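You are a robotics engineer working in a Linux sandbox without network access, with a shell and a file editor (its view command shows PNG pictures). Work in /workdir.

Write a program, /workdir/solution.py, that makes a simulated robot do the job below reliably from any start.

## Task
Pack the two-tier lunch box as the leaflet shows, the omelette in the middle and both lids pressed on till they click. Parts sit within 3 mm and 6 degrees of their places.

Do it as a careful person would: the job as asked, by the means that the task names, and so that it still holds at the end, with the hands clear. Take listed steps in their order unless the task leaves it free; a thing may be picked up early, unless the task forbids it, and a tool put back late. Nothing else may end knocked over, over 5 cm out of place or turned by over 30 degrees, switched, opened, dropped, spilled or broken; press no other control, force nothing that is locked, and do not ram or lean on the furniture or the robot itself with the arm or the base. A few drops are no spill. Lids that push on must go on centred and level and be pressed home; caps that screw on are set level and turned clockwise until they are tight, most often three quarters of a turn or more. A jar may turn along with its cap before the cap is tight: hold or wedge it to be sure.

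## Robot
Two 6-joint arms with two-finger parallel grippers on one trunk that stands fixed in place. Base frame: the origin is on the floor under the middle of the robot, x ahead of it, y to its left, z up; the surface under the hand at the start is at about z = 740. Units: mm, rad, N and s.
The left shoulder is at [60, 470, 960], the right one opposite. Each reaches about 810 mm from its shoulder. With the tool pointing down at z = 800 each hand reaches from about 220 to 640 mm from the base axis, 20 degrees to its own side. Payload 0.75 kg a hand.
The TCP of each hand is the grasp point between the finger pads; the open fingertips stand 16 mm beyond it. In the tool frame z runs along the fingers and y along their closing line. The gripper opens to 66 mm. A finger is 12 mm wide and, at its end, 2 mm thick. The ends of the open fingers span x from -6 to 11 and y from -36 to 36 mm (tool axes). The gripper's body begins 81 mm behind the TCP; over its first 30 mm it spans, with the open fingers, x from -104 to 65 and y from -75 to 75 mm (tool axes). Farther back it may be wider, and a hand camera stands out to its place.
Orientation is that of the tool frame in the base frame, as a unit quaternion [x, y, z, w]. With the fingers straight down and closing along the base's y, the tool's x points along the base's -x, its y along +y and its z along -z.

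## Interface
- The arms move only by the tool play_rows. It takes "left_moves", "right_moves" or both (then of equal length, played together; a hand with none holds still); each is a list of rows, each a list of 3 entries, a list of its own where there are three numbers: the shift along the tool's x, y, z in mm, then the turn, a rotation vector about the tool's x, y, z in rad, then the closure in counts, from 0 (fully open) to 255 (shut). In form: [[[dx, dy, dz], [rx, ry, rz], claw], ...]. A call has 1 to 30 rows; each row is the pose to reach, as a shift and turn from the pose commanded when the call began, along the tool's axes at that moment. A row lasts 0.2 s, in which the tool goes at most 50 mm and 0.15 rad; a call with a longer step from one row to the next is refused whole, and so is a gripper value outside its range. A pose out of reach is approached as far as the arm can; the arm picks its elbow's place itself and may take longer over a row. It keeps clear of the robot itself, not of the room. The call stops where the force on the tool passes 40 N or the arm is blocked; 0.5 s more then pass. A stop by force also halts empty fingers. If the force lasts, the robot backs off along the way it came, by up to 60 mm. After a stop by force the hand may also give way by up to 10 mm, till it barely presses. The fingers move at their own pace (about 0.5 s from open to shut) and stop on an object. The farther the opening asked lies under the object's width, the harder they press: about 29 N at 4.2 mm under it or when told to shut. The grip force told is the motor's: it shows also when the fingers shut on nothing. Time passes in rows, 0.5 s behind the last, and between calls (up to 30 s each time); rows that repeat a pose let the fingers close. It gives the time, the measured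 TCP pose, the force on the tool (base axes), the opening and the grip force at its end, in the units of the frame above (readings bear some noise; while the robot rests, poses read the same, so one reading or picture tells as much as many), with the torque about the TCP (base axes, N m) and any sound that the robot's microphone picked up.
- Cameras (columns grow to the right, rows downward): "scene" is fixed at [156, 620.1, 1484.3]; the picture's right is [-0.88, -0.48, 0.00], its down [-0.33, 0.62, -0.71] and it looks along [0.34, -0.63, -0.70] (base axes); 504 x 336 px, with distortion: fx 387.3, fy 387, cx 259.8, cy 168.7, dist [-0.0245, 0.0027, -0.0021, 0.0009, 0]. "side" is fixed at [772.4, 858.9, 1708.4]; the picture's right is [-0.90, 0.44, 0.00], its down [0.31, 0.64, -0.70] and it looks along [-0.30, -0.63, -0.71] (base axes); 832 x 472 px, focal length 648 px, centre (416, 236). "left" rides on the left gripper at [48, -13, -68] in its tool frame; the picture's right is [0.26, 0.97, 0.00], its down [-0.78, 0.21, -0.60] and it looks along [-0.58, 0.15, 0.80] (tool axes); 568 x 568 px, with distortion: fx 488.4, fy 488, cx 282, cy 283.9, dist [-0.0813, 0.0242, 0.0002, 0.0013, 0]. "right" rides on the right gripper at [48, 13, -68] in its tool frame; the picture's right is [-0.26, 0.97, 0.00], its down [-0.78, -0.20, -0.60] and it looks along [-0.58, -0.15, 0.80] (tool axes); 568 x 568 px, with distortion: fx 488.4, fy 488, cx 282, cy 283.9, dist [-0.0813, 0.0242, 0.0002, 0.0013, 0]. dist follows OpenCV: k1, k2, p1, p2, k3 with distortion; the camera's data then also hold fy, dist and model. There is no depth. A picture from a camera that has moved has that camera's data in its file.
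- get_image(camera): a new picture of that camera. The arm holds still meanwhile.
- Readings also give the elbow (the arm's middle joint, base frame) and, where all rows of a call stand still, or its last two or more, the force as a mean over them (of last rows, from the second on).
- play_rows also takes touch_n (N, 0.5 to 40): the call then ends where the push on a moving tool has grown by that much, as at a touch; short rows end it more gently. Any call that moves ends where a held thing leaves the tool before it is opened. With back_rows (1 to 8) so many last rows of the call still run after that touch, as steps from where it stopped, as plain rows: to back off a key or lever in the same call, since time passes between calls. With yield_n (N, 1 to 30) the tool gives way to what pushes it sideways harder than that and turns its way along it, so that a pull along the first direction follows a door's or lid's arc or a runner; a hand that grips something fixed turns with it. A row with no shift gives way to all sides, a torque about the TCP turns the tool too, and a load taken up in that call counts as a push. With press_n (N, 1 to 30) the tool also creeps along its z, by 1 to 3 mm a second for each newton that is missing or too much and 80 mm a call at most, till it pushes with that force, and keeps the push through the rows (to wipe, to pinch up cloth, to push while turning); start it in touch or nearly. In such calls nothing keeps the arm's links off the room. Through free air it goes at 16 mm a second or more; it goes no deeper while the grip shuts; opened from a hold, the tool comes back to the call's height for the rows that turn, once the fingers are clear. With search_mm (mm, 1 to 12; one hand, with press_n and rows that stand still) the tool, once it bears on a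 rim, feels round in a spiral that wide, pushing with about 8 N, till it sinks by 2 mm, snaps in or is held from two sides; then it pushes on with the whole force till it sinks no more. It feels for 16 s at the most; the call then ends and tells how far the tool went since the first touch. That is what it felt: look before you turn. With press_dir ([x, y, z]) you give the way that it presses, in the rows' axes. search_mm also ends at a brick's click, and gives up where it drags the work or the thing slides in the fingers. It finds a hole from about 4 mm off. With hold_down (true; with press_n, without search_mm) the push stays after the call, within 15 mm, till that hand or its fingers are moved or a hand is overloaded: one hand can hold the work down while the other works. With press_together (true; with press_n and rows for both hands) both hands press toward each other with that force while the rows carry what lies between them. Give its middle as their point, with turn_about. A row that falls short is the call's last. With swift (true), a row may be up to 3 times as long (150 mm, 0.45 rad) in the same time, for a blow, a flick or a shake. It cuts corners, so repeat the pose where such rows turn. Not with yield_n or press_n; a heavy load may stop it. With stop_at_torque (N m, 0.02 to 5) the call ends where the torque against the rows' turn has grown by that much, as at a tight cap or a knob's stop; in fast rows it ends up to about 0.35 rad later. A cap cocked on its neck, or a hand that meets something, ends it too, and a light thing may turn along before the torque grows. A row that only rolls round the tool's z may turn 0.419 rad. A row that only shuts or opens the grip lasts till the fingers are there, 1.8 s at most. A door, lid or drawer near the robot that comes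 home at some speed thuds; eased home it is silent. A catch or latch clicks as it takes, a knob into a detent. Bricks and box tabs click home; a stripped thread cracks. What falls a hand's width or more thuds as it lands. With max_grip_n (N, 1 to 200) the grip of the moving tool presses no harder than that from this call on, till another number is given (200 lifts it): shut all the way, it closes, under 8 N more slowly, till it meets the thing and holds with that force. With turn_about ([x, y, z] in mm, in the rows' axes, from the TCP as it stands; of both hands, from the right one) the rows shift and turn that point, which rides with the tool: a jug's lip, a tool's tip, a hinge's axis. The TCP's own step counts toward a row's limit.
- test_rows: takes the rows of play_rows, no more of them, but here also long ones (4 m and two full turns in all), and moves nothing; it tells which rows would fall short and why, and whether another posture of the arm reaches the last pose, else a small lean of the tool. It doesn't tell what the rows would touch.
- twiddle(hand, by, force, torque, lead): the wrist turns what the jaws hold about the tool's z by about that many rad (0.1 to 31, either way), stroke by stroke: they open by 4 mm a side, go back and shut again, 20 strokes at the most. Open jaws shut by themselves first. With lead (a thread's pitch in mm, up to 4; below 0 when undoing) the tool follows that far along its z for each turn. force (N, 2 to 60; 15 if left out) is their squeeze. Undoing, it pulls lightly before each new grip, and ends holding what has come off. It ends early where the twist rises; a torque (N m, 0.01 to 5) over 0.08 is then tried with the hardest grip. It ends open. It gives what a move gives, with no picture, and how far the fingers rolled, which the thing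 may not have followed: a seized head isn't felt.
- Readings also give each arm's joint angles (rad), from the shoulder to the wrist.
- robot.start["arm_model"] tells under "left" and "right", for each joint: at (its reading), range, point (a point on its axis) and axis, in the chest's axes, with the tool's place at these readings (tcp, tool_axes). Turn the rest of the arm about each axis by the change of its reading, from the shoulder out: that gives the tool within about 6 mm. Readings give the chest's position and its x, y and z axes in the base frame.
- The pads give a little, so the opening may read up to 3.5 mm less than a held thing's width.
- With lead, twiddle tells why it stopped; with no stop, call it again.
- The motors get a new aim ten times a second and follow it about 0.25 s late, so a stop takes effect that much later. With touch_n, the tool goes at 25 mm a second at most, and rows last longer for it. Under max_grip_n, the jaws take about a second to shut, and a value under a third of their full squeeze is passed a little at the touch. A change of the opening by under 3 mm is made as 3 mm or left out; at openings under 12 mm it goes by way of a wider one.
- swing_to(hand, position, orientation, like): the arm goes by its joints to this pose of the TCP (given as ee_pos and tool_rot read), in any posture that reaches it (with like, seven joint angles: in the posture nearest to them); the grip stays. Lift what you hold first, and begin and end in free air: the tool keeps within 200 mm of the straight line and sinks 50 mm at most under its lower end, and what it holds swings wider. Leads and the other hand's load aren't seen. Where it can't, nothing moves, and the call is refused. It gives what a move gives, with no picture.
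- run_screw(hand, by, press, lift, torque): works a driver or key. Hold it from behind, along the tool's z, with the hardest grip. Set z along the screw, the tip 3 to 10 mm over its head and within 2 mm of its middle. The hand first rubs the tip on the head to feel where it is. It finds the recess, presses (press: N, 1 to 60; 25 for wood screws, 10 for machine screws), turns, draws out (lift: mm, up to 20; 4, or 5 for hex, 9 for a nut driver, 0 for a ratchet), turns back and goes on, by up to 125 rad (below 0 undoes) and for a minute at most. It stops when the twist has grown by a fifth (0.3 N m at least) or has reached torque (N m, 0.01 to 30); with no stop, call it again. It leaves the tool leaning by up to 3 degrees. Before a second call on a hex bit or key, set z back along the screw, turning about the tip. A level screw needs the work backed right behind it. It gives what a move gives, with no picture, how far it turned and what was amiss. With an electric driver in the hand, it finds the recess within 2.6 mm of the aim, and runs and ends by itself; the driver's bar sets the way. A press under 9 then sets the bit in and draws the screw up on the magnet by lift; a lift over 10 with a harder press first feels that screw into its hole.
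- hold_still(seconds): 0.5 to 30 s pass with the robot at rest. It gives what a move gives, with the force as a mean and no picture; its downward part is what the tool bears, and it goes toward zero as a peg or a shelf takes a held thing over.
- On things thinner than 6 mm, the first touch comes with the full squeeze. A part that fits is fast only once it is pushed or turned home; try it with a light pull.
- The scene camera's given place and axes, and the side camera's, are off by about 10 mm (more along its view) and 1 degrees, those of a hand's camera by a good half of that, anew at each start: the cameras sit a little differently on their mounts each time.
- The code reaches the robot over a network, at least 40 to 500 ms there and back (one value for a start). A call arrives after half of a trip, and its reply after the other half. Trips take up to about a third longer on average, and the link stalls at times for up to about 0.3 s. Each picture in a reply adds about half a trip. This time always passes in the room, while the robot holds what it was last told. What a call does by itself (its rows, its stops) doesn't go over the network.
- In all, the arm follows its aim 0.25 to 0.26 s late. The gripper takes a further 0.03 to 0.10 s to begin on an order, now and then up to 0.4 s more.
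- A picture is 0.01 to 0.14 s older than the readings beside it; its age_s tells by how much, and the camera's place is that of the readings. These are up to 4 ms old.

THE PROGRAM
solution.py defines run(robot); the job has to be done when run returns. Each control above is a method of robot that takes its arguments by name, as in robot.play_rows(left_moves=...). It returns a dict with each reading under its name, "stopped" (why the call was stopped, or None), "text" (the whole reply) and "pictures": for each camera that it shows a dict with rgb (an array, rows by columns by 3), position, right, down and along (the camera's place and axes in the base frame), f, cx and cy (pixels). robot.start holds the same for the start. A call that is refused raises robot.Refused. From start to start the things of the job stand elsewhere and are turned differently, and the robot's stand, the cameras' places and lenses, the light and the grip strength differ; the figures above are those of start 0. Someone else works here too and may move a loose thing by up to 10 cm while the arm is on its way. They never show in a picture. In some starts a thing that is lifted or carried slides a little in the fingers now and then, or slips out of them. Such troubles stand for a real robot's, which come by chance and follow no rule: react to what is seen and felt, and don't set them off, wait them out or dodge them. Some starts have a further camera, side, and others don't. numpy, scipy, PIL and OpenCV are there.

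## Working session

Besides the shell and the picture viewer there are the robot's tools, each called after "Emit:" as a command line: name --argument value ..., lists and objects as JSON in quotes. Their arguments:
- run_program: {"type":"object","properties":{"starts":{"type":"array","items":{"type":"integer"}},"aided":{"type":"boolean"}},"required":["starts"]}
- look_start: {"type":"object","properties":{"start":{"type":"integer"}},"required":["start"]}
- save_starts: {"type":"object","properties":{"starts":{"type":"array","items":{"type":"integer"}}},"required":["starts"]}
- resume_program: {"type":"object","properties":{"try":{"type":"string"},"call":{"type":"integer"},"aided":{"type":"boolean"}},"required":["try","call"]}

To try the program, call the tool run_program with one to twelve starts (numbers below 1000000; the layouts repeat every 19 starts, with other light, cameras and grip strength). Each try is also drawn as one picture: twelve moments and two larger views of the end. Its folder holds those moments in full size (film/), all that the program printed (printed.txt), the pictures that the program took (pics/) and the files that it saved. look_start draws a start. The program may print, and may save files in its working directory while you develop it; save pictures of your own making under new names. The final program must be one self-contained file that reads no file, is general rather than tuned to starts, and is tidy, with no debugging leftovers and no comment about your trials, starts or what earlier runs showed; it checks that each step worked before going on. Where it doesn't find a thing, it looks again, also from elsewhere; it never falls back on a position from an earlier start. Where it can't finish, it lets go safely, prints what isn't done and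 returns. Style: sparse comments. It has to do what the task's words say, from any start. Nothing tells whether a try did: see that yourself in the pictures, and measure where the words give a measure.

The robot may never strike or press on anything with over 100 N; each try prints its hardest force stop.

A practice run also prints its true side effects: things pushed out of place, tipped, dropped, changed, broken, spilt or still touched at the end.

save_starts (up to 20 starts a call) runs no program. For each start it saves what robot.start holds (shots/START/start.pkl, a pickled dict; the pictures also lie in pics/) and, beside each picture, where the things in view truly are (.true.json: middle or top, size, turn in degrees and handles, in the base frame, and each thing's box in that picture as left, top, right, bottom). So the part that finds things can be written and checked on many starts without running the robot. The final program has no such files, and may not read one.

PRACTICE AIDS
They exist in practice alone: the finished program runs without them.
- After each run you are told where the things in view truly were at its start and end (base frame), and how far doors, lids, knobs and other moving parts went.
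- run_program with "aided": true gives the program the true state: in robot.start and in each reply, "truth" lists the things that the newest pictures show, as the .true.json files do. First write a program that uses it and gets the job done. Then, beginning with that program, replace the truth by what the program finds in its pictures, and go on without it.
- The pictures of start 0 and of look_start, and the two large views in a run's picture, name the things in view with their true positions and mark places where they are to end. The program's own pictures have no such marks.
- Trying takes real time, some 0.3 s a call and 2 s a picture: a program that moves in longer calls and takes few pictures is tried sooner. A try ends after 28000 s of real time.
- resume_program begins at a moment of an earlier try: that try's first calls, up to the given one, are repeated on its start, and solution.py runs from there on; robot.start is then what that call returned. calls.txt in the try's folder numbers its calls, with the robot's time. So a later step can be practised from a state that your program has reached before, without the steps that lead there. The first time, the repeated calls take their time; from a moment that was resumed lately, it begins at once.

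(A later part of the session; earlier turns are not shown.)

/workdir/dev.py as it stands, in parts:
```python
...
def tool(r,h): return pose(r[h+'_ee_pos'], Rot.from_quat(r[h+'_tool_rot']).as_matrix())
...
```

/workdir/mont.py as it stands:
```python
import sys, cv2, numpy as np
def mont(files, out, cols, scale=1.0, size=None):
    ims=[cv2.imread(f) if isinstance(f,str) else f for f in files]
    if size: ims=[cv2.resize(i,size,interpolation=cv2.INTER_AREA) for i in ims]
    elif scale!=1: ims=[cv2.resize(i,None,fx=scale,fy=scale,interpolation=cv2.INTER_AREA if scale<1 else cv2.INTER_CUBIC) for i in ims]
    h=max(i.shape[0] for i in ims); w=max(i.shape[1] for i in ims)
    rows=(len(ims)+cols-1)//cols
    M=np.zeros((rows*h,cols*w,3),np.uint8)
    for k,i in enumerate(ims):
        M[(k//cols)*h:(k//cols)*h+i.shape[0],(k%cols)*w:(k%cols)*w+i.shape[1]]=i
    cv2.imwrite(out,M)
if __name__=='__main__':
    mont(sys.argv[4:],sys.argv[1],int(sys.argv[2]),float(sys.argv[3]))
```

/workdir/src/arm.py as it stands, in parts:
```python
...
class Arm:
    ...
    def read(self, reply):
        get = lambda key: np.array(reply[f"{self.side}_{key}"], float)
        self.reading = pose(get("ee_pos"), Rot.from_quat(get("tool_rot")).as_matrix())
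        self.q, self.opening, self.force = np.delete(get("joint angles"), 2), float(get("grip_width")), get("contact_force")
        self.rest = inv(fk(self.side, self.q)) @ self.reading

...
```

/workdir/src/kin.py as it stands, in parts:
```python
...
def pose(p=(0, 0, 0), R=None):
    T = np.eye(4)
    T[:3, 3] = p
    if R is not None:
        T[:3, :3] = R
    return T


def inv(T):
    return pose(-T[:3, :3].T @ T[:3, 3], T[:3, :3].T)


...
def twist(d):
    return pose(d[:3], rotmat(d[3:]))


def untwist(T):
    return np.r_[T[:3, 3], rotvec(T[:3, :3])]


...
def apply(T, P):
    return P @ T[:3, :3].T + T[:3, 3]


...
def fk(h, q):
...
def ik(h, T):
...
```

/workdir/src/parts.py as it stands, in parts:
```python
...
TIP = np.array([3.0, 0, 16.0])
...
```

```bash
cd /workdir && sed -n '/fetch inner/,/fetch divider2/p' runs/008_start7/log.txt | cut -c1-230 | grep -v settle
```

```text
[68] fetch inner left 28.197685778257654 [ -3.   0.  22. 180.  -0.   0.]
[72] look left inner*:0.96  | inner true [488.0, 193.0, 749.0] -179.0 tilt 0 d [-0.5  0.3  0. ]
[74] look left inner*:0.89  | inner true [488.0, 193.0, 749.0] -179.0 tilt 0 d [-0.5  0.3  0. ]
[78]    down z 744.2 err [-0.8 -0.5 -1.9 -0.   0.  -0.2] F [-2.9  2.3  1.4] open 66.0
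[81]    gripped z 745.7 err [-1.   0.5 -0.3  0.1  0.1  0.3] F [ 4.6 -2.5 -0.5] open 57.5
[83] look left inner*:0.88  | inner true [487.0, 194.0, 771.0] -178.0 tilt 0 d [-0.3 -0.1 -0.2]
[83]    in hand [  0.    0.    0.  179.9   0.4   0.4] [1.3 0.  5.6]
[89] look left inner*:0.84  | inner true [325.0, -13.0, 816.0] 30.0 tilt 1 d [0.7 0.5 0. ]
[89]    in hand [  0.    0.    0.  179.9   0.4   0.4] [1.3 0.  5.6]
[90] look right rice*:0.70 inner*:0.74 bean:0.67  | rice true [322.0, -13.0, 761.0] 30.0 tilt 0 d [-0.4  0.2  0. ] | inner true [325.0, -13.0, 816.0] 30.0 tilt 1 d [-0.3 -0.2  0.2]
[90]    gaps [[2.6, -1.8, 29.9], [2.7, -1.8, 30.1], [2.6, -2.0, 32.4], [2.6, -2.0, 32.6]]
[92] look left inner*:0.86  | inner true [325.0, -14.0, 797.0] 30.0 tilt 1 d [-0.1 -0.1  0.4]
[93] look right rice*:0.65 inner*:0.78 bean:0.68  | rice true [322.0, -13.0, 761.0] 30.0 tilt 0 d [-0.4  0.1  0. ] | inner true [325.0, -14.0, 797.0] 30.0 tilt 1 d [-0.2 -0.2  0.7]
[93]    gaps [[2.2, -2.6, 12.0], [2.3, -2.6, 12.0], [2.2, -2.8, 13.4], [2.3, -2.8, 13.4]]
[96]    lower 1 [[-0.1, -0.3, 5.8], [-0.0, -0.3, 5.5], [-0.1, -0.4, 6.2], [-0.0, -0.4, 5.9]] z 787.4 err [ 0.1 -0.3  5.9 -0.2 -0.3 -0. ] F [-1.3  1.7  6.7] open 57.5
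[97] look left inner*:0.87  | inner true [325.0, -14.0, 791.0] 30.0 tilt 1 d [-0.8 -0.6 -0. ]
[98] look right rice*:0.76 inner*:0.78 bean:0.68  | rice true [322.0, -14.0, 761.0] 30.0 tilt 0 d [-0.2  0.8  0. ] | inner true [325.0, -14.0, 791.0] 30.0 tilt 1 d [-0.8 -0.8  0. ]
[98]    gaps [[1.2, -2.4, 6.0], [1.4, -2.4, 5.6], [1.2, -2.9, 6.4], [1.4, -2.9, 6.0]]
[100] look left inner*:0.85  | inner true [325.0, -15.0, 812.0] 30.0 tilt 1 d [-0.3 -0.2  0. ]
[100]    in hand [  0.    0.    0.  179.8   0.4   0.3] [1.4 0.  5.5]
[101] look right rice*:0.67 inner*:0.76 bean:0.68  | rice true [322.0, -14.0, 761.0] 30.0 tilt 0 d [-0.3  0.6  0. ] | inner true [325.0, -15.0, 812.0] 30.0 tilt 1 d [-0.4 -0.4  0.2]
[101]    gaps [[1.5, -3.2, 27.1], [1.5, -3.2, 26.8], [1.5, -3.2, 27.6], [1.5, -3.2, 27.3]]
[103] look left inner*:0.86  | inner true [324.0, -13.0, 801.0] 30.0 tilt 0 d [-0.5 -0.3  0.2]
[104] look right rice*:0.68 inner*:0.76 bean:0.67  | rice true [322.0, -14.0, 761.0] 30.0 tilt 0 d [-0.4  0.5  0. ] | inner true [324.0, -12.0, 801.0] 30.0 tilt 0 d [-0.7 -1.4  0.2]
[104]    gaps [[1.5, -0.7, 16.0], [1.5, -0.7, 16.1], [1.5, -0.8, 16.4], [1.5, -0.8, 16.5]]
[107]    lower 1 [[0.7, -1.6, 6.1], [0.3, -1.6, 5.7], [0.7, -0.4, 6.4], [0.3, -0.4, 6.0]] z 787.6 err [ 0.9 -0.6  6.  -0.3 -0.3  0.4] F [-0.7  1.   6.1] open 57.5
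[108] look left inner*:0.86  | inner true [326.0, -14.0, 791.0] 31.0 tilt 1 d [-0.9 -1.2  0.1]
[109] look right rice*:0.79 inner*:0.82 bean:0.67  | rice true [322.0, -14.0, 761.0] 30.0 tilt 0 d [-0.3  0.5  0. ] | inner true [326.0, -15.0, 791.0] 31.0 tilt 1 d [-0.8 -0.3  0.2]
[109]    gaps [[2.4, -4.0, 6.3], [2.0, -4.0, 5.8], [2.4, -2.8, 6.7], [2.0, -2.8, 6.2]]
[111] look left inner*:0.86  | inner true [326.0, -16.0, 811.0] 31.0 tilt 1 d [-0.5 -0.5  0.4]
[111]    in hand [  0.    0.    0.  179.8   0.4   0.3] [1.4 0.  5.5]
[112] look right rice*:0.67 inner*:0.76 bean:0.68  | rice true [322.0, -14.0, 761.0] 30.0 tilt 0 d [-0.3  0.4  0. ] | inner true [326.0, -16.0, 811.0] 31.0 tilt 1 d [-0.6 -0.6  0.5]
[112]    gaps [[1.8, -5.0, 26.8], [1.5, -5.0, 26.2], [1.8, -4.1, 26.7], [1.5, -4.1, 26.1]]
[114] look left inner*:0.86  | inner true [325.0, -15.0, 799.0] 31.0 tilt 1 d [-0.2 -0.5  0.6]
[115] look right rice*:0.65 inner*:0.77 bean:0.69  | rice true [322.0, -14.0, 761.0] 30.0 tilt 0 d [-0.3  0.3  0. ] | inner true [325.0, -15.0, 799.0] 31.0 tilt 1 d [-0.3 -0.6  0.7]
[115]    gaps [[1.8, -3.6, 14.9], [1.5, -3.6, 14.5], [1.8, -2.8, 14.9], [1.5, -2.8, 14.5]]
[119]    lower 1 [[0.3, 0.1, 6.4], [0.3, 0.1, 6.1], [0.3, 0.1, 6.4], [0.3, 0.1, 6.2]] z 787.8 err [ 0.2  0.3  6.3 -0.2 -0.1  0. ] F [-3.   4.4  7.7] open 57.5
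[120] look left inner*:0.87  | inner true [325.0, -14.0, 791.0] 31.0 tilt 1 d [-0.6 -0.8  0.2]
[121] look right rice*:0.71 inner*:0.83 bean:0.68  | rice true [322.0, -14.0, 761.0] 30.0 tilt 0 d [-0.2  0.5  0. ] | inner true [325.0, -14.0, 790.0] 31.0 tilt 1 d [-0.7 -0.9  1.3]
[121]    gaps [[1.5, -2.5, 6.3], [1.5, -2.5, 6.1], [1.5, -2.7, 6.4], [1.5, -2.7, 6.2]]
[123] look left inner*:0.86  | inner true [325.0, -13.0, 807.0] 31.0 tilt 0 d [-1.1 -1.2  1.2]
[123]    in hand [  0.    0.    0.  179.9   0.4   0.2] [1.4 0.  5.5]
[124] look right rice*:0.68 inner*:0.76 bean:0.68  | rice true [322.0, -15.0, 761.0] 31.0 tilt 0 d [0. 1. 0.] | inner true [325.0, -13.0, 808.0] 31.0 tilt 0 d [-1.1 -1.3  0.3]
[124]    gaps [[1.5, -1.1, 23.2], [1.5, -1.1, 23.4], [1.5, -1.1, 23.2], [1.5, -1.1, 23.4]]
[126] look left inner*:0.86  | inner true [325.0, -12.0, 798.0] 31.0 tilt 0 d [-1.  -1.6  0.8]
[127] look right rice*:0.68 inner*:0.77 bean:0.69  | rice true [322.0, -15.0, 761.0] 31.0 tilt 0 d [0.1 0.8 0. ] | inner true [325.0, -12.0, 798.0] 31.0 tilt 0 d [-1.2 -1.8  0.8]
[127]    gaps [[1.7, -0.5, 13.7], [1.7, -0.5, 13.7], [1.7, -0.5, 13.9], [1.7, -0.5, 13.9]]
[130]    lower 1 [[0.7, -1.2, 3.9], [0.4, -1.2, 3.4], [0.7, -0.4, 4.0], [0.4, -0.4, 3.5]] z 785.2 err [ 0.8 -0.4  3.7 -0.4 -0.3  0.3] F [ 0.8 -0.4  6.6] open 57.5
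[131]    lower -5 [[0.7, -1.3, 3.8], [0.4, -1.3, 3.5], [0.7, -0.5, 3.7], [0.4, -0.5, 3.4]] z 785.1 err [ 0.9 -0.5  3.6 -0.3 -0.1  0.3] F [-4.7  6.6 12.4] open 57.5
[132] look left inner*:0.86  | inner true [326.0, -15.0, 788.0] 31.0 tilt 2 d [-0.1 -1.   0.8]
[133] look right rice*:0.78 inner*:0.81 bean:0.67  | rice true [324.0, -16.0, 761.0] 32.0 tilt 0 d [-0.6  0.1  0. ] | inner true [326.0, -15.0, 788.0] 31.0 tilt 2 d [-0.1 -0.8  0.9]
[133]    gaps [[2.3, -0.4, 1.1], [2.8, -0.4, 0.8], [2.1, -2.1, 7.1], [2.7, -2.1, 6.8]]
[138] look left inner*:0.27 rice*:-  | rice true [324.0, -16.0, 761.0] 31.0 tilt 0 d [-0.6  0.1  0. ] | inner true [326.0, -15.0, 788.0] 32.0 tilt 2 d [-2.5  0.9 19.9]
[139] look right inner*:0.82 rice*:0.71 omelette:0.73 rack:0.83 divider2:0.73 divider:0.62 bean:0.69  | rice true [324.0, -16.0, 761.0] 31.0 tilt 0 d [-0.5 -0.6 -0. ] | inner true [326.0, -15.0, 788.0] 32.0 tilt 2 d [-1.8 -4.6  5.
[139]    placed inner [-0.7 -3.1  8.1 -0.5 -1.4  0.8]
[143]    touch z 791.0 err [-0.4 -0.4 -2.1  0.1  0.2 -0.1] F [ 0.7 -2.1  1.5] open 0.0
[144]    press 5 z 789.3 err [-1.2  2.  -3.8  0.5  0.1  0. ] F [ 3.9 -7.8  2.4] open 0.0
[145]    press 10 z 789.4 err [-1.3  2.5 -3.7  0.5  0.3  0. ] F [-3.4  7.   1.8] open 0.0
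[146]    press 15 z 789.2 err [-0.8  1.8 -3.9  0.3  0.2  0. ] F [ 2.2 -3.7 10.1] open 0.0
[147]    press 20 z 789.2 err [-0.8  1.8 -3.9  0.2  0.2 -0. ] F [ 0.2 -2.2 11.5] open 0.0
[148]    press 25 z 789.0 err [-0.8  1.8 -4.1  0.6  0.2  0.1] F [-3.5  4.7 21.8] open 0.0
[149]    press 30 z 789.1 err [-0.9  2.  -4.   0.6  0.2  0.1] F [ 0.1 -1.8 19.5] open 0.0
[150]    press 35 z 789.0 err [-1.   2.2 -4.1  0.4  0.  -0.1] F [ 1.6 -4.8 25.5] open 0.0
[154] look left inner*:0.91 rice*:-  | rice true [324.0, -16.0, 761.0] 31.0 tilt 0 d [ 0.   1.2 -0. ] | inner true [326.0, -14.0, 788.0] 31.0 tilt 2 d [-0.3 -1.   2.2]
[155] look right inner*:0.86 rice*:0.68 omelette:0.74 rack:0.83 divider2:0.75 bean:0.69  | rice true [324.0, -16.0, 761.0] 31.0 tilt 0 d [-0.4  0.4 -0. ] | inner true [326.0, -14.0, 788.0] 31.0 tilt 2 d [-0.6 -1.5  1.9]
[155]    pressed inner [ 1.9 -0.9 40.9  0.2 -2.1  0.1]
[155] fetch upper left 28.580187757220347 [ -3.   0.  30. 180.  -0.   0.]
[161] look left upper*:0.83  | upper true [571.0, 411.0, 756.0] -165.0 tilt 0 d [ 0.3  0.8 -0. ]
[163] look left upper*:0.74  | upper true [571.0, 411.0, 756.0] -165.0 tilt 0 d [ 0.4  0.9 -0. ]
[168]    down z 753.1 err [-1.6 -0.2 -0.9 -0.1  0.2  0. ] F [ 1.  -0.1  1.6] open 66.0
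[170]    gripped z 753.4 err [ 0.3 -0.3 -0.6 -0.1 -0.3  0.1] F [ 1.7  1.3 -0.2] open 51.2
[172] look left upper*:0.67  | upper true [572.0, 411.0, 776.0] -165.0 tilt 0 d [-0.5  0.4  0.3]
[172]    in hand [   0.     0.     0.  -178.1   -0.3    0. ] [ 0.8  0.2 13.3]
[178] look left upper*:0.66  | upper true [332.0, -15.0, 841.0] 32.0 tilt 4 d [-0.6 -1.1 -0.3]
[178]    in hand [   0.     0.     0.  -178.9   -0.     0.1] [ 1.   0.1 13.4]
[179] look right rice*:0.71 upper*:0.85 bean:0.68 tomato:0.70  | rice true [324.0, -16.0, 761.0] 31.0 tilt 0 d [-0.6  0.4 -0. ] | upper true [332.0, -15.0, 841.0] 32.0 tilt 4 d [-0.4 -0.3  0.4]
[179]    gaps [[7.9, -3.1, 33.2], [7.6, -3.1, 33.9], [7.8, -2.3, 36.7], [7.6, -2.3, 37.5]]
[181] look left upper*:0.65  | upper true [332.0, -13.0, 823.0] 31.0 tilt 3 d [-0.9 -1.2  0.1]
[182] look right rice*:0.71 upper*:0.69 bean:0.68 tomato:0.73  | rice true [324.0, -16.0, 761.0] 31.0 tilt 0 d [-0.6  0.4 -0. ] | upper true [332.0, -13.0, 823.0] 31.0 tilt 3 d [-1.1 -1.1  0.2]
[182]    gaps [[7.1, -1.6, 15.5], [7.1, -1.6, 15.6], [7.0, -1.6, 18.8], [7.0, -1.6, 18.9]]
[187]    lower 4 [[-0.1, -1.5, 7.5], [-0.4, -1.5, 7.0], [-0.1, -0.7, 7.5], [-0.4, -0.7, 7.0]] z 810.4 err [ 0.1 -1.1  7.2 -0.4 -0.3  0.3] F [ 2.8 -5.3  8. ] open 51.2
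[188] look left upper*:0.65  | upper true [329.0, -18.0, 813.0] 32.0 tilt 2 d [-1.4 -0.4  0.2]
[189] look right rice*:0.76 upper*:0.77 bean:0.68  | rice true [324.0, -16.0, 761.0] 31.0 tilt 0 d [-0.7  0.7 -0. ] | upper true [329.0, -18.0, 813.0] 32.0 tilt 2 d [-1.2 -0.4  0.1]
[189]    gaps [[1.3, -4.3, 7.6], [1.2, -4.3, 7.2], [1.3, -3.9, 7.4], [1.2, -3.9, 7.0]]
[191] look left upper*:0.65  | upper true [329.0, -17.0, 836.0] 32.0 tilt 2 d [-0.7 -0.8  0.4]
[191]    in hand [   0.     0.     0.  -179.3    0.     0. ] [ 0.8  0.  13.4]
[192] look right rice*:0.75 upper*:0.84 bean:0.68  | rice true [324.0, -16.0, 761.0] 31.0 tilt 0 d [-0.6  0.5 -0. ] | upper true [329.0, -17.0, 836.0] 32.0 tilt 2 d [-0.6 -0.6  0.7]
[192]    gaps [[3.3, -3.8, 30.8], [3.2, -3.8, 30.2], [3.3, -3.3, 31.6], [3.2, -3.3, 31.0]]
[194] look left upper*:0.63  | upper true [327.0, -15.0, 822.0] 31.0 tilt 2 d [-1.1 -0.9  0.2]
[195] look right rice*:0.76 upper*:0.72 bean:0.69  | rice true [324.0, -16.0, 761.0] 31.0 tilt 0 d [-0.6  0.6 -0. ] | upper true [327.0, -15.0, 822.0] 31.0 tilt 2 d [-1.1 -0.8  0.2]
[195]    gaps [[1.4, -0.9, 16.6], [1.3, -0.9, 16.5], [1.4, -0.6, 16.3], [1.3, -0.6, 16.2]]
[204]    lower 4 [[-0.6, 2.5, 2.3], [-0.7, 2.5, 2.9], [-0.6, 2.8, 1.9], [-0.7, 2.8, 2.5]] z 805.5 err [-1.9  1.7  2.4  0.5  0.5  0.1] F [-2.   3.4  0.2] open 51.2
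[205]    lower -5 [[-0.8, 0.0, -0.2], [-0.9, 0.0, -0.2], [-0.8, 0.4, -0.9], [-0.9, 0.4, -0.8]] z 802.6 err [-0.8 -0.3 -0.5 -0.   0.2  0.1] F [-2.8  4.8  7.3] open 51.2
[206] look left upper*:0.67  | upper true [327.0, -16.0, 805.0] 32.0 tilt 2 d [-0.1 -1.5  0.1]
[207] look right rice*:0.78 upper*:0.77 bean:0.69  | rice true [324.0, -17.0, 761.0] 32.0 tilt 0 d [ 0.1  0.3 -0. ] | upper true [327.0, -17.0, 805.0] 32.0 tilt 2 d [-0.2 -0.4  0.2]
[207]    gaps [[0.7, -1.3, -0.4], [0.6, -1.3, -0.3], [0.7, -1.0, -0.7], [0.6, -1.0, -0.7]]
[211] look left upper*:0.84 rice*:- bean:0.86  | rice true [324.0, -17.0, 761.0] 32.0 tilt 0 d [ 0.5  0.9 -0. ] | upper true [327.0, -16.0, 805.0] 32.0 tilt 2 d [ 0.6 -0.1  0.7]
[212] look right upper*:0.79 rice*:0.76 omelette:0.72 rack:0.80 divider2:0.74 divider:0.63 bean:0.68  | rice true [324.0, -17.0, 761.0] 32.0 tilt 0 d [ 0.1  0.7 -0. ] | upper true [327.0, -16.0, 805.0] 32.0 tilt 2 d [ 0.1 -0.5  0.
[212]    placed upper [ 1.2 -1.  -0.4 -0.3 -0.1  0.1]
[212] fetch divider left 8.939624320941773 [   0.     3.    37.   127.3 -127.3   -0. ]
[216] look left divider*:0.89 divider2:0.85  | divider true [306.0, 279.0, 770.0] 169.0 tilt 0 d [-0.3  0.4  0.5]
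[218] look left divider*:0.84 divider2:0.86  | divider true [306.0, 279.0, 770.0] 169.0 tilt 0 d [-0.3  0.3  0.5]
[220]    down z 772.5 err [-0.8 -1.9  1.5 -0.6  0.   0.5] F [0.5 0.7 1.3] open 21.2
[222]    gripped z 771.7 err [-0.  -0.5  0.7 -0.2 -0.   0.2] F [-0.2  0.5  1. ] open 2.0
[224] look left divider*:0.62 divider2:0.79  | divider true [308.0, 277.0, 795.0] 170.0 tilt 1 d [-0.4  0.1  0.5]
[224]    in hand [   0.     0.     0.   127.1 -127.3   -0.2] [-0.  -0.2 21.7]
[228] look left divider*:0.66  | divider true [351.0, -4.0, 866.0] 121.0 tilt 4 d [ 0.1 -0.   0.1]
[228]    in hand [   0.     0.     0.   127.2 -127.2   -0.3] [-0.  -0.2 21.8]
[229] look right rice*:0.76 divider*:0.64 upper:0.80 omelette:0.71 rack:0.76 divider2:0.75 bean:0.70 tomato:0.71  | rice true [324.0, -17.0, 761.0] 32.0 tilt 0 d [ 0.   0.7 -0. ] | divider true [351.0, -4.0, 866.0] 121.0 tilt 4 d 
[229]    gaps [[-2.7, 1.8, 52.0], [-2.6, 1.8, 52.1], [-2.7, 1.8, 52.0], [-2.6, 1.8, 52.0]]
[231] look left divider*:0.72  | divider true [352.0, -2.0, 847.0] 122.0 tilt 3 d [-0.1  0.3  0.2]
[232] look right rice*:0.76 divider*:0.60 upper:0.77 omelette:0.74 rack:0.79 divider2:0.74 bean:0.69 tomato:0.71  | rice true [324.0, -17.0, 761.0] 32.0 tilt 0 d [ 0.   0.8 -0. ] | divider true [352.0, -2.0, 847.0] 122.0 tilt 3 d 
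[232]    gaps [[-3.9, 0.5, 33.1], [-4.0, 0.5, 33.1], [-3.9, 0.5, 33.1], [-4.0, 0.5, 33.1]]
[238]    lower 24 [[-1.7, 0.8, 26.7], [-1.9, 0.8, 26.9], [-1.7, 0.8, 26.7], [-1.9, 0.8, 26.9]] z 842.0 err [ 1.  -0.2 26.8 -0.2 -0.1  0.2] F [-0.2  0.8  4.5] open 2.0
[239]    lower 14 [[-1.6, 2.6, 25.8], [-1.7, 2.6, 26.4], [-1.6, 2.6, 25.8], [-1.7, 2.6, 26.4]] z 841.3 err [ 1.7 -1.7 26.1 -0.6 -0.6  0.1] F [-0.6 -0.2 15.4] open 2.0
[240] look left divider*:0.75  | divider true [353.0, -4.0, 840.0] 122.0 tilt 3 d [-0.4 -0.   0.4]
[241] look right rice*:0.77 divider*:0.60 upper:0.78 omelette:0.74 rack:0.77 divider2:0.74 bean:0.68 tomato:0.71  | rice true [325.0, -18.0, 761.0] 31.0 tilt 0 d [-0.1  0.3 -0. ] | divider true [353.0, -4.0, 840.0] 122.0 tilt 3 d 
[241]    gaps [[-2.6, 1.0, 26.1], [-3.1, 1.0, 26.7], [-2.6, 1.0, 26.1], [-3.1, 1.0, 26.7]]
[243] look left divider*:0.69  | divider true [351.0, -3.0, 862.0] 121.0 tilt 3 d [0.3 0.1 0.5]
[243]    in hand [   0.     0.     0.  -127.3  127.2    0.1] [ 0.  -0.3 21.9]
[244] look right rice*:0.76 divider*:0.69 upper:0.79 omelette:0.73 rack:0.78 divider2:0.73 bean:0.69 tomato:0.70  | rice true [326.0, -19.0, 761.0] 31.0 tilt 0 d [-1.   1.3 -0. ] | divider true [351.0, -3.0, 862.0] 121.0 tilt 3 d 
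[244]    gaps [[-2.9, -1.2, 48.6], [-3.0, -1.2, 48.6], [-2.9, -1.2, 48.6], [-3.0, -1.2, 48.6]]
[246] look left divider*:0.71  | divider true [352.0, -4.0, 852.0] 121.0 tilt 3 d [-0.3  0.   0.1]
[247] look right rice*:0.76 divider*:0.64 upper:0.77 omelette:0.73 rack:0.74 divider2:0.73 bean:0.68 tomato:0.72  | rice true [326.0, -19.0, 761.0] 31.0 tilt 0 d [-1.   1.3  0. ] | divider true [352.0, -4.0, 852.0] 121.0 tilt 3 d 
[247]    gaps [[-2.5, 0.2, 38.0], [-2.6, 0.2, 38.2], [-2.5, 0.2, 38.0], [-2.6, 0.2, 38.2]]
[249]    lower 24 [[-1.6, -0.9, 26.6], [-1.7, -0.9, 26.5], [-1.6, -0.9, 26.6], [-1.7, -0.9, 26.5]] z 841.8 err [ 0.1  1.  26.6  0.1 -0.   0.2] F [0.7 0.  4.9] open 2.0
[250]    lower 14 [[-1.4, 1.0, 25.8], [-1.6, 1.0, 26.3], [-1.4, 1.0, 25.8], [-1.6, 1.0, 26.3]] z 841.3 err [ 0.9 -0.5 26.1 -0.5 -0.3  0.2] F [-0.6  1.  13.9] open 2.0
[251] look left divider*:0.76  | divider true [353.0, -4.0, 840.0] 121.0 tilt 3 d [-0.3 -0.3  0. ]
[252] look right rice*:0.77 divider*:0.63 upper:0.78 omelette:0.74 rack:0.80 divider2:0.73 bean:0.69 tomato:0.72  | rice true [326.0, -19.0, 761.0] 31.0 tilt 0 d [-0.3  0.3  0. ] | divider true [353.0, -4.0, 840.0] 121.0 tilt 3 d 
[252]    gaps [[-2.4, -0.3, 26.0], [-2.8, -0.3, 26.4], [-2.4, -0.3, 26.0], [-2.8, -0.3, 26.4]]
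[254] look left divider*:0.71  | divider true [352.0, -4.0, 862.0] 121.0 tilt 3 d [ 0.  -0.4 -0.1]
[254]    in hand [  -0.     0.     0.  -127.2  127.1    0.2] [ 0.1 -0.3 21.9]
[255] look right rice*:0.75 divider*:0.69 upper:0.78 omelette:0.74 rack:0.80 divider2:0.74 bean:0.70 tomato:0.72  | rice true [327.0, -20.0, 761.0] 30.0 tilt 0 d [-1.2  1.4  0. ] | divider true [352.0, -4.0, 862.0] 121.0 tilt 3 d 
[255]    gaps [[-2.6, -1.1, 48.1], [-2.8, -1.1, 47.9], [-2.6, -1.1, 48.1], [-2.8, -1.1, 47.9]]
[257] look left divider*:0.71  | divider true [353.0, -3.0, 850.0] 121.0 tilt 3 d [-0.5 -0.6 -0.4]
[258] look right rice*:0.76 divider*:0.62 upper:0.76 omelette:0.73 rack:0.76 divider2:0.72 bean:0.68 tomato:0.70  | rice true [327.0, -20.0, 761.0] 30.0 tilt 0 d [-1.1  1.4  0. ] | divider true [353.0, -3.0, 850.0] 121.0 tilt 3 d 
[258]    gaps [[-3.0, -1.4, 35.8], [-3.1, -1.4, 35.6], [-3.0, -1.4, 35.8], [-3.1, -1.4, 35.5]]
[262]    lower 24 [[-1.3, -0.2, 26.3], [-1.3, -0.2, 26.5], [-1.3, -0.2, 26.3], [-1.3, -0.2, 26.5]] z 841.6 err [ 0.1  0.3 26.5 -0.2 -0.2 -0. ] F [0.2 0.8 4.3] open 2.0
[263]    lower 14 [[-1.4, 1.2, 25.9], [-1.6, 1.2, 26.4], [-1.4, 1.2, 25.9], [-1.6, 1.2, 26.4]] z 841.3 err [ 1.  -0.7 26.2 -0.5 -0.4  0.2] F [-0.1  0.8 14.3] open 2.0
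[264] look left divider*:0.77  | divider true [354.0, -6.0, 840.0] 121.0 tilt 3 d [-0.1 -0.1  0.1]
[265] look right rice*:0.76 divider*:0.63 upper:0.78 omelette:0.73 rack:0.80 divider2:0.72 bean:0.69 tomato:0.70  | rice true [327.0, -21.0, 761.0] 30.0 tilt 0 d [-0.1  1.   0. ] | divider true [354.0, -6.0, 840.0] 121.0 tilt 3 d 
[265]    gaps [[-2.2, -0.1, 26.0], [-2.7, -0.1, 26.5], [-2.2, -0.1, 26.0], [-2.7, -0.1, 26.5]]
[267] look left divider*:0.68 tomato:0.78  | divider true [354.0, -7.0, 865.0] 121.0 tilt 3 d [ 0.  -0.6  0.1]
[267]    in hand [  -0.     0.     0.  -127.1  127.     0.4] [ 0.1 -0.3 21.9]
[268] look right rice*:0.76 divider*:0.70 upper:0.79 omelette:0.73 rack:0.81 divider2:0.71 bean:0.70 tomato:0.70  | rice true [327.0, -21.0, 761.0] 30.0 tilt 0 d [-0.   1.1  0. ] | divider true [354.0, -7.0, 865.0] 121.0 tilt 3 d 
[268]    gaps [[-2.5, 0.9, 51.2], [-2.9, 0.9, 51.3], [-2.5, 1.0, 51.2], [-2.9, 1.0, 51.3]]
[270] look left divider*:0.71  | divider true [353.0, -6.0, 851.0] 120.0 tilt 3 d [ 0.2 -0.3  0.5]
[271] look right rice*:0.75 divider*:0.66 upper:0.77 omelette:0.73 rack:0.79 divider2:0.71 bean:0.70 tomato:0.71  | rice true [327.0, -21.0, 761.0] 30.0 tilt 0 d [-0.   1.1  0. ] | divider true [353.0, -6.0, 851.0] 120.0 tilt 3 d 
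[271]    gaps [[-2.3, -0.5, 37.6], [-2.2, -0.5, 37.6], [-2.3, -0.5, 37.6], [-2.2, -0.5, 37.6]]
[274]    lower 24 [[-0.9, -0.4, 26.4], [-1.1, -0.4, 26.5], [-0.9, -0.4, 26.4], [-1.1, -0.4, 26.5]] z 841.6 err [-0.1  0.2 26.5 -0.  -0.1  0.2] F [ 1.  -2.2  6.4] open 2.0
[275]    lower 14 [[-0.9, 2.0, 25.7], [-1.1, 2.0, 26.4], [-0.9, 2.0, 25.7], [-1.1, 2.0, 26.4]] z 841.2 err [ 0.9 -1.6 26.1 -0.8 -0.4  0.3] F [ 0.6 -1.6 12.5] open 2.0
[276] look left divider*:0.74  | divider true [355.0, -8.0, 840.0] 120.0 tilt 3 d [-0.   0.   0.1]
[277] look right rice*:0.73 divider*:0.64 upper:0.78 omelette:0.73 rack:0.81 divider2:0.71 bean:0.69 tomato:0.70  | rice true [328.0, -22.0, 761.0] 30.0 tilt 0 d [0.2 0.4 0. ] | divider true [355.0, -8.0, 840.0] 120.0 tilt 3 d [-0
[277]    gaps [[-2.0, -0.2, 25.9], [-2.7, -0.2, 26.5], [-2.0, -0.1, 25.9], [-2.7, -0.2, 26.5]]
[282] look left divider*:0.28 rice*:- bean:0.70 tomato:0.76 upper:0.78  | rice true [329.0, -22.0, 761.0] 29.0 tilt 0 d [-0.9  0.6  0. ]
[283] look right divider*:0.09 rice*:0.74 upper:0.75 omelette:0.73 rack:0.77 divider2:0.72 bean:0.71 tomato:0.71  | rice true [329.0, -22.0, 761.0] 29.0 tilt 0 d [-0.9  0.7  0. ]
[283]    placed divider [-2.2 -1.1 48.3  0.2  0.   0.4]
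[283] fetch divider2 left 6.718034234379062 [   0.     3.    37.   127.3 -127.3   -0. ]
```

```bash
cd /workdir && cat > an4.py <<'EOF'
exec(open('dev.py').read())
run,h,a,b=sys.argv[1],sys.argv[2],int(sys.argv[3]),int(sys.argv[4])
start,C,V=pickle.load(open(f'runs/{run}/calls.pkl','rb')); cmd=tool(start,h)
def given(p):
    u,_,vt=np.linalg.svd(np.array([p['right'],p['down'],p['along']],float).T); return pose(p['position'],u@vt)
M=inv(cmd)@given(start['pictures'][h]); np.set_printoptions(precision=1)
for i,(n,kw,r) in enumerate(C):
    if n=='play_rows' and h+'_moves' in kw:
        d=kw[h+'_moves'][-1]; cmd=cmd@twist(np.r_[d[0],d[1]]); T=tool(r,h)
        if a<=i+1<=b: print(i+1,'move',r['clock'],len(kw[h+'_moves']),apply(T,TIP),'q',ik(h,T)*1e3,'miss',(ik(h,T)-ik(h,cmd))*1e3)
    elif n=='get_image' and kw['camera']==h and a<=i+1<=b:
        T=given(r['pictures'][h])@inv(M); tr=[(t['name'][:5],t['centre']) for t in r.get('truth',[]) if t['name'] in sys.argv[5:]]
        print(i+1,'pict',r.get('clock'),' ',apply(T,TIP),'q',ik(h,T)*1e3,tr)
EOF
python an4.py 008_start7 left 86 132 'inner lid'
```

```text
86 move 147.8 3 [325.4 -10.9 827.2] q [ 1070.6   819.8  1013.6     3.5  1311.  -1548. ] miss [-1.9 -2.3  3.2 -2.6 -0.2  6.4]
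87 move 148.8 2 [326.2 -10.9 814.8] q [ 1070.2   836.   1025.8     1.5  1282.2 -1548. ] miss [  7.6  -2.3 -13.6  -8.9   4.1   6.2]
89 pict None   [328.8 -11.9 814. ] q [ 1066.8   846.8  1007.7     1.3  1289.9 -1550.8] [('inner', [325.0, -13.0, 816.0])]
91 move 154.6 5 [326.3 -11.1 795.6] q [ 1067.5   860.7  1045.4     8.7  1235.4 -1551.2] miss [  6.8   1.4 -13.5  -3.7   1.4   5.1]
92 pict None   [329.  -12.8 795.2] q [ 1065.3   871.6  1025.6     7.2  1242.9 -1553. ] [('inner', [325.0, -14.0, 797.0])]
94 move 156.8 3 [326.6 -10.8 795.1] q [ 1066.7   860.9  1046.7     8.7  1233.9 -1551.9] miss [  6.6   1.1 -16.6  -7.   10.8   4.8]
95 move 158.0 3 [326.  -11.5 793.8] q [ 1066.6   863.5  1046.3    13.4  1230.7 -1551.2] miss [  0.5   3.2 -18.8  -5.8  10.1   6.3]
96 move 160.2 8 [325.9 -11.9 788.5] q [ 1067.3   866.9  1058.6    12.9  1208.8 -1552.5] miss [  1.1 -10.1 -12.6  -7.6   6.6   5.6]
97 pict None   [328.4 -13.3 788.6] q [ 1064.3   875.8  1040.9    13.3  1216.5 -1553.7] [('inner', [325.0, -14.0, 791.0])]
99 move 165.7 19 [326.5 -12.3 809.5] q [ 1066.    842.1  1032.6    14.2  1262.  -1547.7] miss [-1.  26.2 -4.7 -7.1  2.8 -1.1]
100 pict None   [328.8 -13.6 809.6] q [ 1063.6   850.1  1016.9    14.2  1267.9 -1549.9] [('inner', [325.0, -15.0, 812.0])]
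102 move 168.4 5 [324.8 -10.  798.6] q [ 1066.4   849.3  1057.     15.4  1234.7 -1548.1] miss [ 3.6 -9.3 -4.5 -6.7  4.7  3.2]
103 pict None   [327.7 -11.6 798.6] q [ 1063.4   859.9  1036.2    14.9  1244.2 -1550.3] [('inner', [324.0, -13.0, 801.0])]
105 move 170.8 4 [324.9 -11.5 791.5] q [ 1066.    865.9  1049.5    19.6  1226.6 -1552. ] miss [ 4.7 -2.8  1.7 -4.1  6.9  0.5]
106 move 172.0 3 [326.  -11.  791.8] q [ 1064.7   867.2  1046.3    17.   1230.  -1550.4] miss [  3.7  26.  -16.7  -1.   11.4  -6.8]
107 move 174.4 9 [326.9 -12.2 788.5] q [ 1065.    868.9  1054.8    15.5  1209.1 -1541.6] miss [  0.4 -10.5 -14.6  -7.8   9.7   0.7]
108 pict None   [329.5 -13.4 788.5] q [ 1062.3   877.7  1037.3    14.4  1217.1 -1542.7] [('inner', [326.0, -14.0, 791.0])]
110 move 179.9 20 [327.3 -13.1 808.7] q [ 1064.3   843.2  1033.3    17.8  1254.8 -1544.3] miss [-4.7 25.7 -3.9 -5.7 -0.6  6.1]
111 pict None   [329.8 -14.7 808.7] q [ 1061.8   852.6  1015.1    17.3  1261.9 -1546.3] [('inner', [326.0, -16.0, 811.0])]
113 move 182.3 4 [326.6 -12.1 797. ] q [ 1064.5   854.3  1053.     18.   1224.  -1544.7] miss [ 0.1 -6.2 -7.6 -3.4 -2.8  5.8]
114 pict None   [329.2 -13.6 796.9] q [ 1061.9   865.9  1030.6    17.3  1236.1 -1547.3] [('inner', [325.0, -15.0, 799.0])]
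116 move 184.8 3 [325.6 -10.2 790.9] q [ 1064.6   863.1  1057.5    17.5  1221.  -1548.9] miss [ 0.9 -4.2 -4.7 -4.3  1.8  3.2]
117 move 185.9 3 [326.9 -12.1 795.1] q [ 1064.8   864.4  1040.1    15.9  1234.6 -1548. ] miss [ 1.   9.  -7.9 -6.1 12.9  2.6]
118 move 187.2 3 [326.2 -11.9 792.5] q [ 1064.1   866.9  1044.1    20.1  1229.1 -1550.1] miss [  0.4  20.6 -21.8  -4.2  13.1   0.8]
119 move 189.9 11 [326.4 -11.4 788.6] q [ 1064.5   866.9  1058.2    17.1  1210.1 -1549. ] miss [  0.7 -12.8 -14.1  -1.7  12.8  -5.1]
120 pict None   [328.9 -12.8 788.5] q [ 1061.9   877.5  1037.9    16.9  1220.4 -1551.1] [('inner', [325.0, -14.0, 791.0])]
122 move 195.3 19 [325.9 -10.6 805.5] q [ 1064.1   848.6  1034.1    18.4  1263.2 -1544.6] miss [ 3.5 31.5 -7.2 -5.5 10.1 -1.9]
123 pict None   [328.3 -12.2 805.4] q [ 1061.5   857.3  1017.5    18.5  1268.9 -1546.1] [('inner', [325.0, -13.0, 807.0])]
125 move 197.8 4 [325.7 -10.2 796.3] q [ 1064.3   853.8  1056.4    18.   1229.3 -1542.9] miss [ 3.7 -8.5 -4.1 -6.8  2.7 -5.6]
126 pict None   [328.4 -11.5 796. ] q [ 1061.1   864.1  1037.5    17.9  1237.6 -1545. ] [('inner', [325.0, -12.0, 798.0])]
128 move 200.1 3 [326.6 -11.4 791.2] q [ 1062.1   866.2  1050.2    22.7  1222.2 -1542.4] miss [ 4.4 -6.1  5.4 -3.4  3.  -1.9]
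129 move 201.3 3 [327.1 -11.5 791.6] q [ 1062.4   868.5  1044.2    20.1  1227.3 -1541.2] miss [-2.3 -2.   0.4 -0.3  5.  -0.8]
130 move 203.3 7 [327.6 -12.3 786. ] q [ 1063.1   873.1  1055.3    18.1  1202.8 -1538.2] miss [ -5.4 -12.1  -7.9  -5.1   0.1   1.6]
131 move 205.1 6 [327.7 -12.4 785.8] q [ 1062.5   875.8  1050.5    19.6  1207.4 -1539.3] miss [ -3.4 -18.7 -15.9  -5.8  17.1   6.3]
132 pict None   [330.4 -13.8 786. ] q [ 1060.2   885.1  1031.6    17.5  1215.9 -1541. ] [('inner', [326.0, -15.0, 788.0])]
```

```bash
cd /workdir && cat > an5.py <<'EOF'
exec(open('dev.py').read())
def given(p):
    u,_,vt=np.linalg.svd(np.array([p['right'],p['down'],p['along']],float).T); return pose(p['position'],u@vt)
for run in sys.argv[1:]:
  start,C,V=pickle.load(open(f'runs/{run}/calls.pkl','rb'))
  for h in ('left','right'):
    M=inv(tool(start,h))@given(start['pictures'][h]); out=[]; T=tool(start,h); last=start
    for i,(n,kw,r) in enumerate(C):
        if n=='play_rows': T=tool(r,h); last=r
        elif n=='get_image' and kw['camera']==h:
            P=given(r['pictures'][h])@inv(M); out.append(np.r_[i+1,untwist(inv(T)@P)*[1,1,1,57.3,57.3,57.3],(P-T)[:3,3],T[:3,3],untwist(inv(fk(h,np.delete(last[h+'_joint angles'],2)))@T)[:3]])
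    out=np.array(out); print(run,h,M[:3,3],'median',np.median(out,0)[1:10],'std',out.std(0)[1:10])
    if run.endswith('t7') and h=='left': print(out[:24])
EOF
python an5.py 008_start7 008_start9 008_start12 008_start0
```

```text
008_start7 left [ 46.31 -13.49 -66.81] median [ 0.17  1.35 -0.04 -0.04  0.01 -0.02  1.37 -0.07  0.06] std [0.8  1.07 0.2  0.05 0.05 0.05 1.07 0.82 0.22]
[[  4.     0.     0.13   0.    -0.07  -0.02  -0.     0.04   0.12  -0.   297.3  339.1  994.8    0.09   0.03  -0.01]
 [  8.    -0.38   0.45  -0.22  -0.05  -0.07  -0.03   0.59   0.14   0.18 217.5  279.3  884.5    0.7    0.14   0.58]
 [ 12.     0.04  -0.22   0.07  -0.09   0.05  -0.06  -0.06  -0.22  -0.06 216.7   75.5  885.2   -0.39   0.47  -1.01]
 [ 16.    -0.4    0.86   0.06  -0.02  -0.02   0.06   0.89   0.31  -0.12 407.2  230.9  885.1    0.32  -0.05  -0.23]
 [ 20.    -0.52   0.13  -0.28   0.03  -0.    -0.03   0.56  -0.02   0.22 480.8  404.5  882.3    0.34  -0.1   -0.1 ]
 [ 24.    -0.31   1.12  -0.26  -0.04   0.09  -0.04   1.13   0.32   0.2  430.5  137.5  885.     0.39   0.11   0.45]
 [ 47.    -0.05   0.09   0.04   0.06  -0.04  -0.01   0.07   0.08  -0.04 499.8   79.1  867.6   -0.07   0.06  -0.52]
 [ 49.     0.54   0.38   0.68  -0.11   0.12   0.02  -0.4    0.45  -0.73 501.3   81.7  811.1    0.51   0.26   0.08]
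 [ 56.     0.12  -0.03  -0.03  -0.02  -0.1    0.01  -0.13  -0.     0.01 500.1   83.2  792.7   -0.11   0.2   -0.49]
 [ 61.     1.42   2.52   0.06  -0.01   0.04  -0.05   2.47  -1.49  -0.27 319.3   -8.8  804.1    0.11  -0.24  -0.44]
 [ 68.     1.64   2.62   0.11  -0.08  -0.03  -0.12   2.71  -1.46  -0.29 322.   -12.3  872.3    0.01  -0.61   0.09]
 [ 72.     0.19  -0.19   0.4   -0.02   0.06  -0.02  -0.19  -0.2   -0.39 489.   194.   846.     0.39  -0.17  -0.01]
 [ 74.     0.5   -0.61   0.21   0.03   0.01   0.01  -0.49  -0.63  -0.19 490.3  191.7  793.1   -0.06   0.53   0.23]
 [ 83.     0.34  -0.4   -0.32  -0.1    0.05  -0.03  -0.32  -0.41   0.33 489.1  195.   783.9    0.35   0.2   -0.35]
 [ 89.     1.48   2.62  -0.12   0.03   0.01  -0.02   2.59  -1.53   0.11 323.7  -11.9  829.9    0.33  -0.31  -0.27]
 [ 92.     1.45   2.81   0.36  -0.09   0.08   0.01   2.66  -1.71  -0.38 323.8  -12.5  811.6   -0.05   0.18  -1.41]
 [ 97.     1.5    2.47  -0.1   -0.06  -0.02  -0.1    2.54  -1.38   0.09 323.4  -13.2  804.5   -0.92   0.37  -0.98]
 [100.     1.27   2.32  -0.12  -0.11  -0.    -0.01   2.27  -1.35   0.12 324.1  -13.6  825.5   -0.06  -0.15  -0.61]
 [103.     1.68   2.81  -0.09  -0.05   0.02  -0.03   2.88  -1.57   0.07 322.4  -11.4  814.6   -0.51  -0.27  -0.63]
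 [108.     1.6    2.37  -0.06  -0.04   0.06  -0.06   2.59  -1.21   0.06 324.5  -13.5  804.5   -0.25  -0.34  -0.39]
 [111.     1.35   2.62  -0.03  -0.1    0.02  -0.     2.5   -1.56   0.04 324.9  -14.4  824.7    0.25  -0.18  -0.9 ]
 [114.     1.47   2.58   0.02   0.07   0.04   0.03   2.59  -1.46  -0.02 324.2  -13.4  813.     0.11  -0.49  -0.88]
 [120.     1.4    2.51   0.08   0.03   0.01  -0.02   2.48  -1.45  -0.09 324.   -12.7  804.6    0.27  -0.77   0.04]
 [123.     1.29   2.54  -0.02  -0.13  -0.02  -0.06   2.4   -1.52  -0.02 323.6  -12.1  821.5    0.26  -0.44   0.07]]
008_start7 right [ 48.43  12.13 -68.17] median [-0.64  0.93 -0.09  0.08 -0.01  0.   -0.81  0.72  0.23] std [0.3  0.33 0.18 0.05 0.04 0.05 0.34 0.54 0.24]
008_start9 left [ 46.36 -13.06 -67.2 ] median [ 0.6   1.19  0.1  -0.01 -0.    0.07  1.02  0.69 -0.22] std [0.35 0.74 0.17 0.04 0.04 0.05 0.71 0.55 0.24]
008_start9 right [ 47.81  12.06 -68.15] median [-0.11  0.32 -0.02  0.01 -0.08 -0.07 -0.02  0.19  0.03] std [0.19 0.32 0.23 0.05 0.04 0.05 0.45 0.18 0.23]
008_start12 left [ 49.19 -12.19 -66.85] median [-0.74 -1.44 -0.31  0.   -0.06  0.02 -1.27 -0.96  0.44] std [0.57 0.72 0.25 0.07 0.07 0.04 0.94 0.44 0.33]
008_start12 right [ 47.07  13.16 -68.19] median [ 0.05 -0.24  0.1   0.   -0.   -0.    0.03  0.05 -0.07] std [0.25 0.42 0.45 0.08 0.08 0.05 0.52 0.23 0.45]
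008_start0 left [ 46.52 -13.33 -67.62] median [-0.05  0.83  0.35 -0.01 -0.05  0.06  0.12  0.51 -0.37] std [0.15 0.34 0.36 0.05 0.06 0.05 0.31 0.27 0.37]
008_start0 right [ 47.88  12.   -68.07] median [ 0.16  0.8  -0.   -0.09  0.06 -0.02 -0.71  0.33 -0.  ] std [0.25 0.34 0.25 0.04 0.07 0.04 0.35 0.16 0.24]
```

```bash
cd /workdir && python mont.py v/a.png 3 0.9 runs/008_start9/ov_00{60,90}.jpg runs/008_start9/ov_0{135,139,171,184,250,259,374}.jpg
```

```text
(no output)
```

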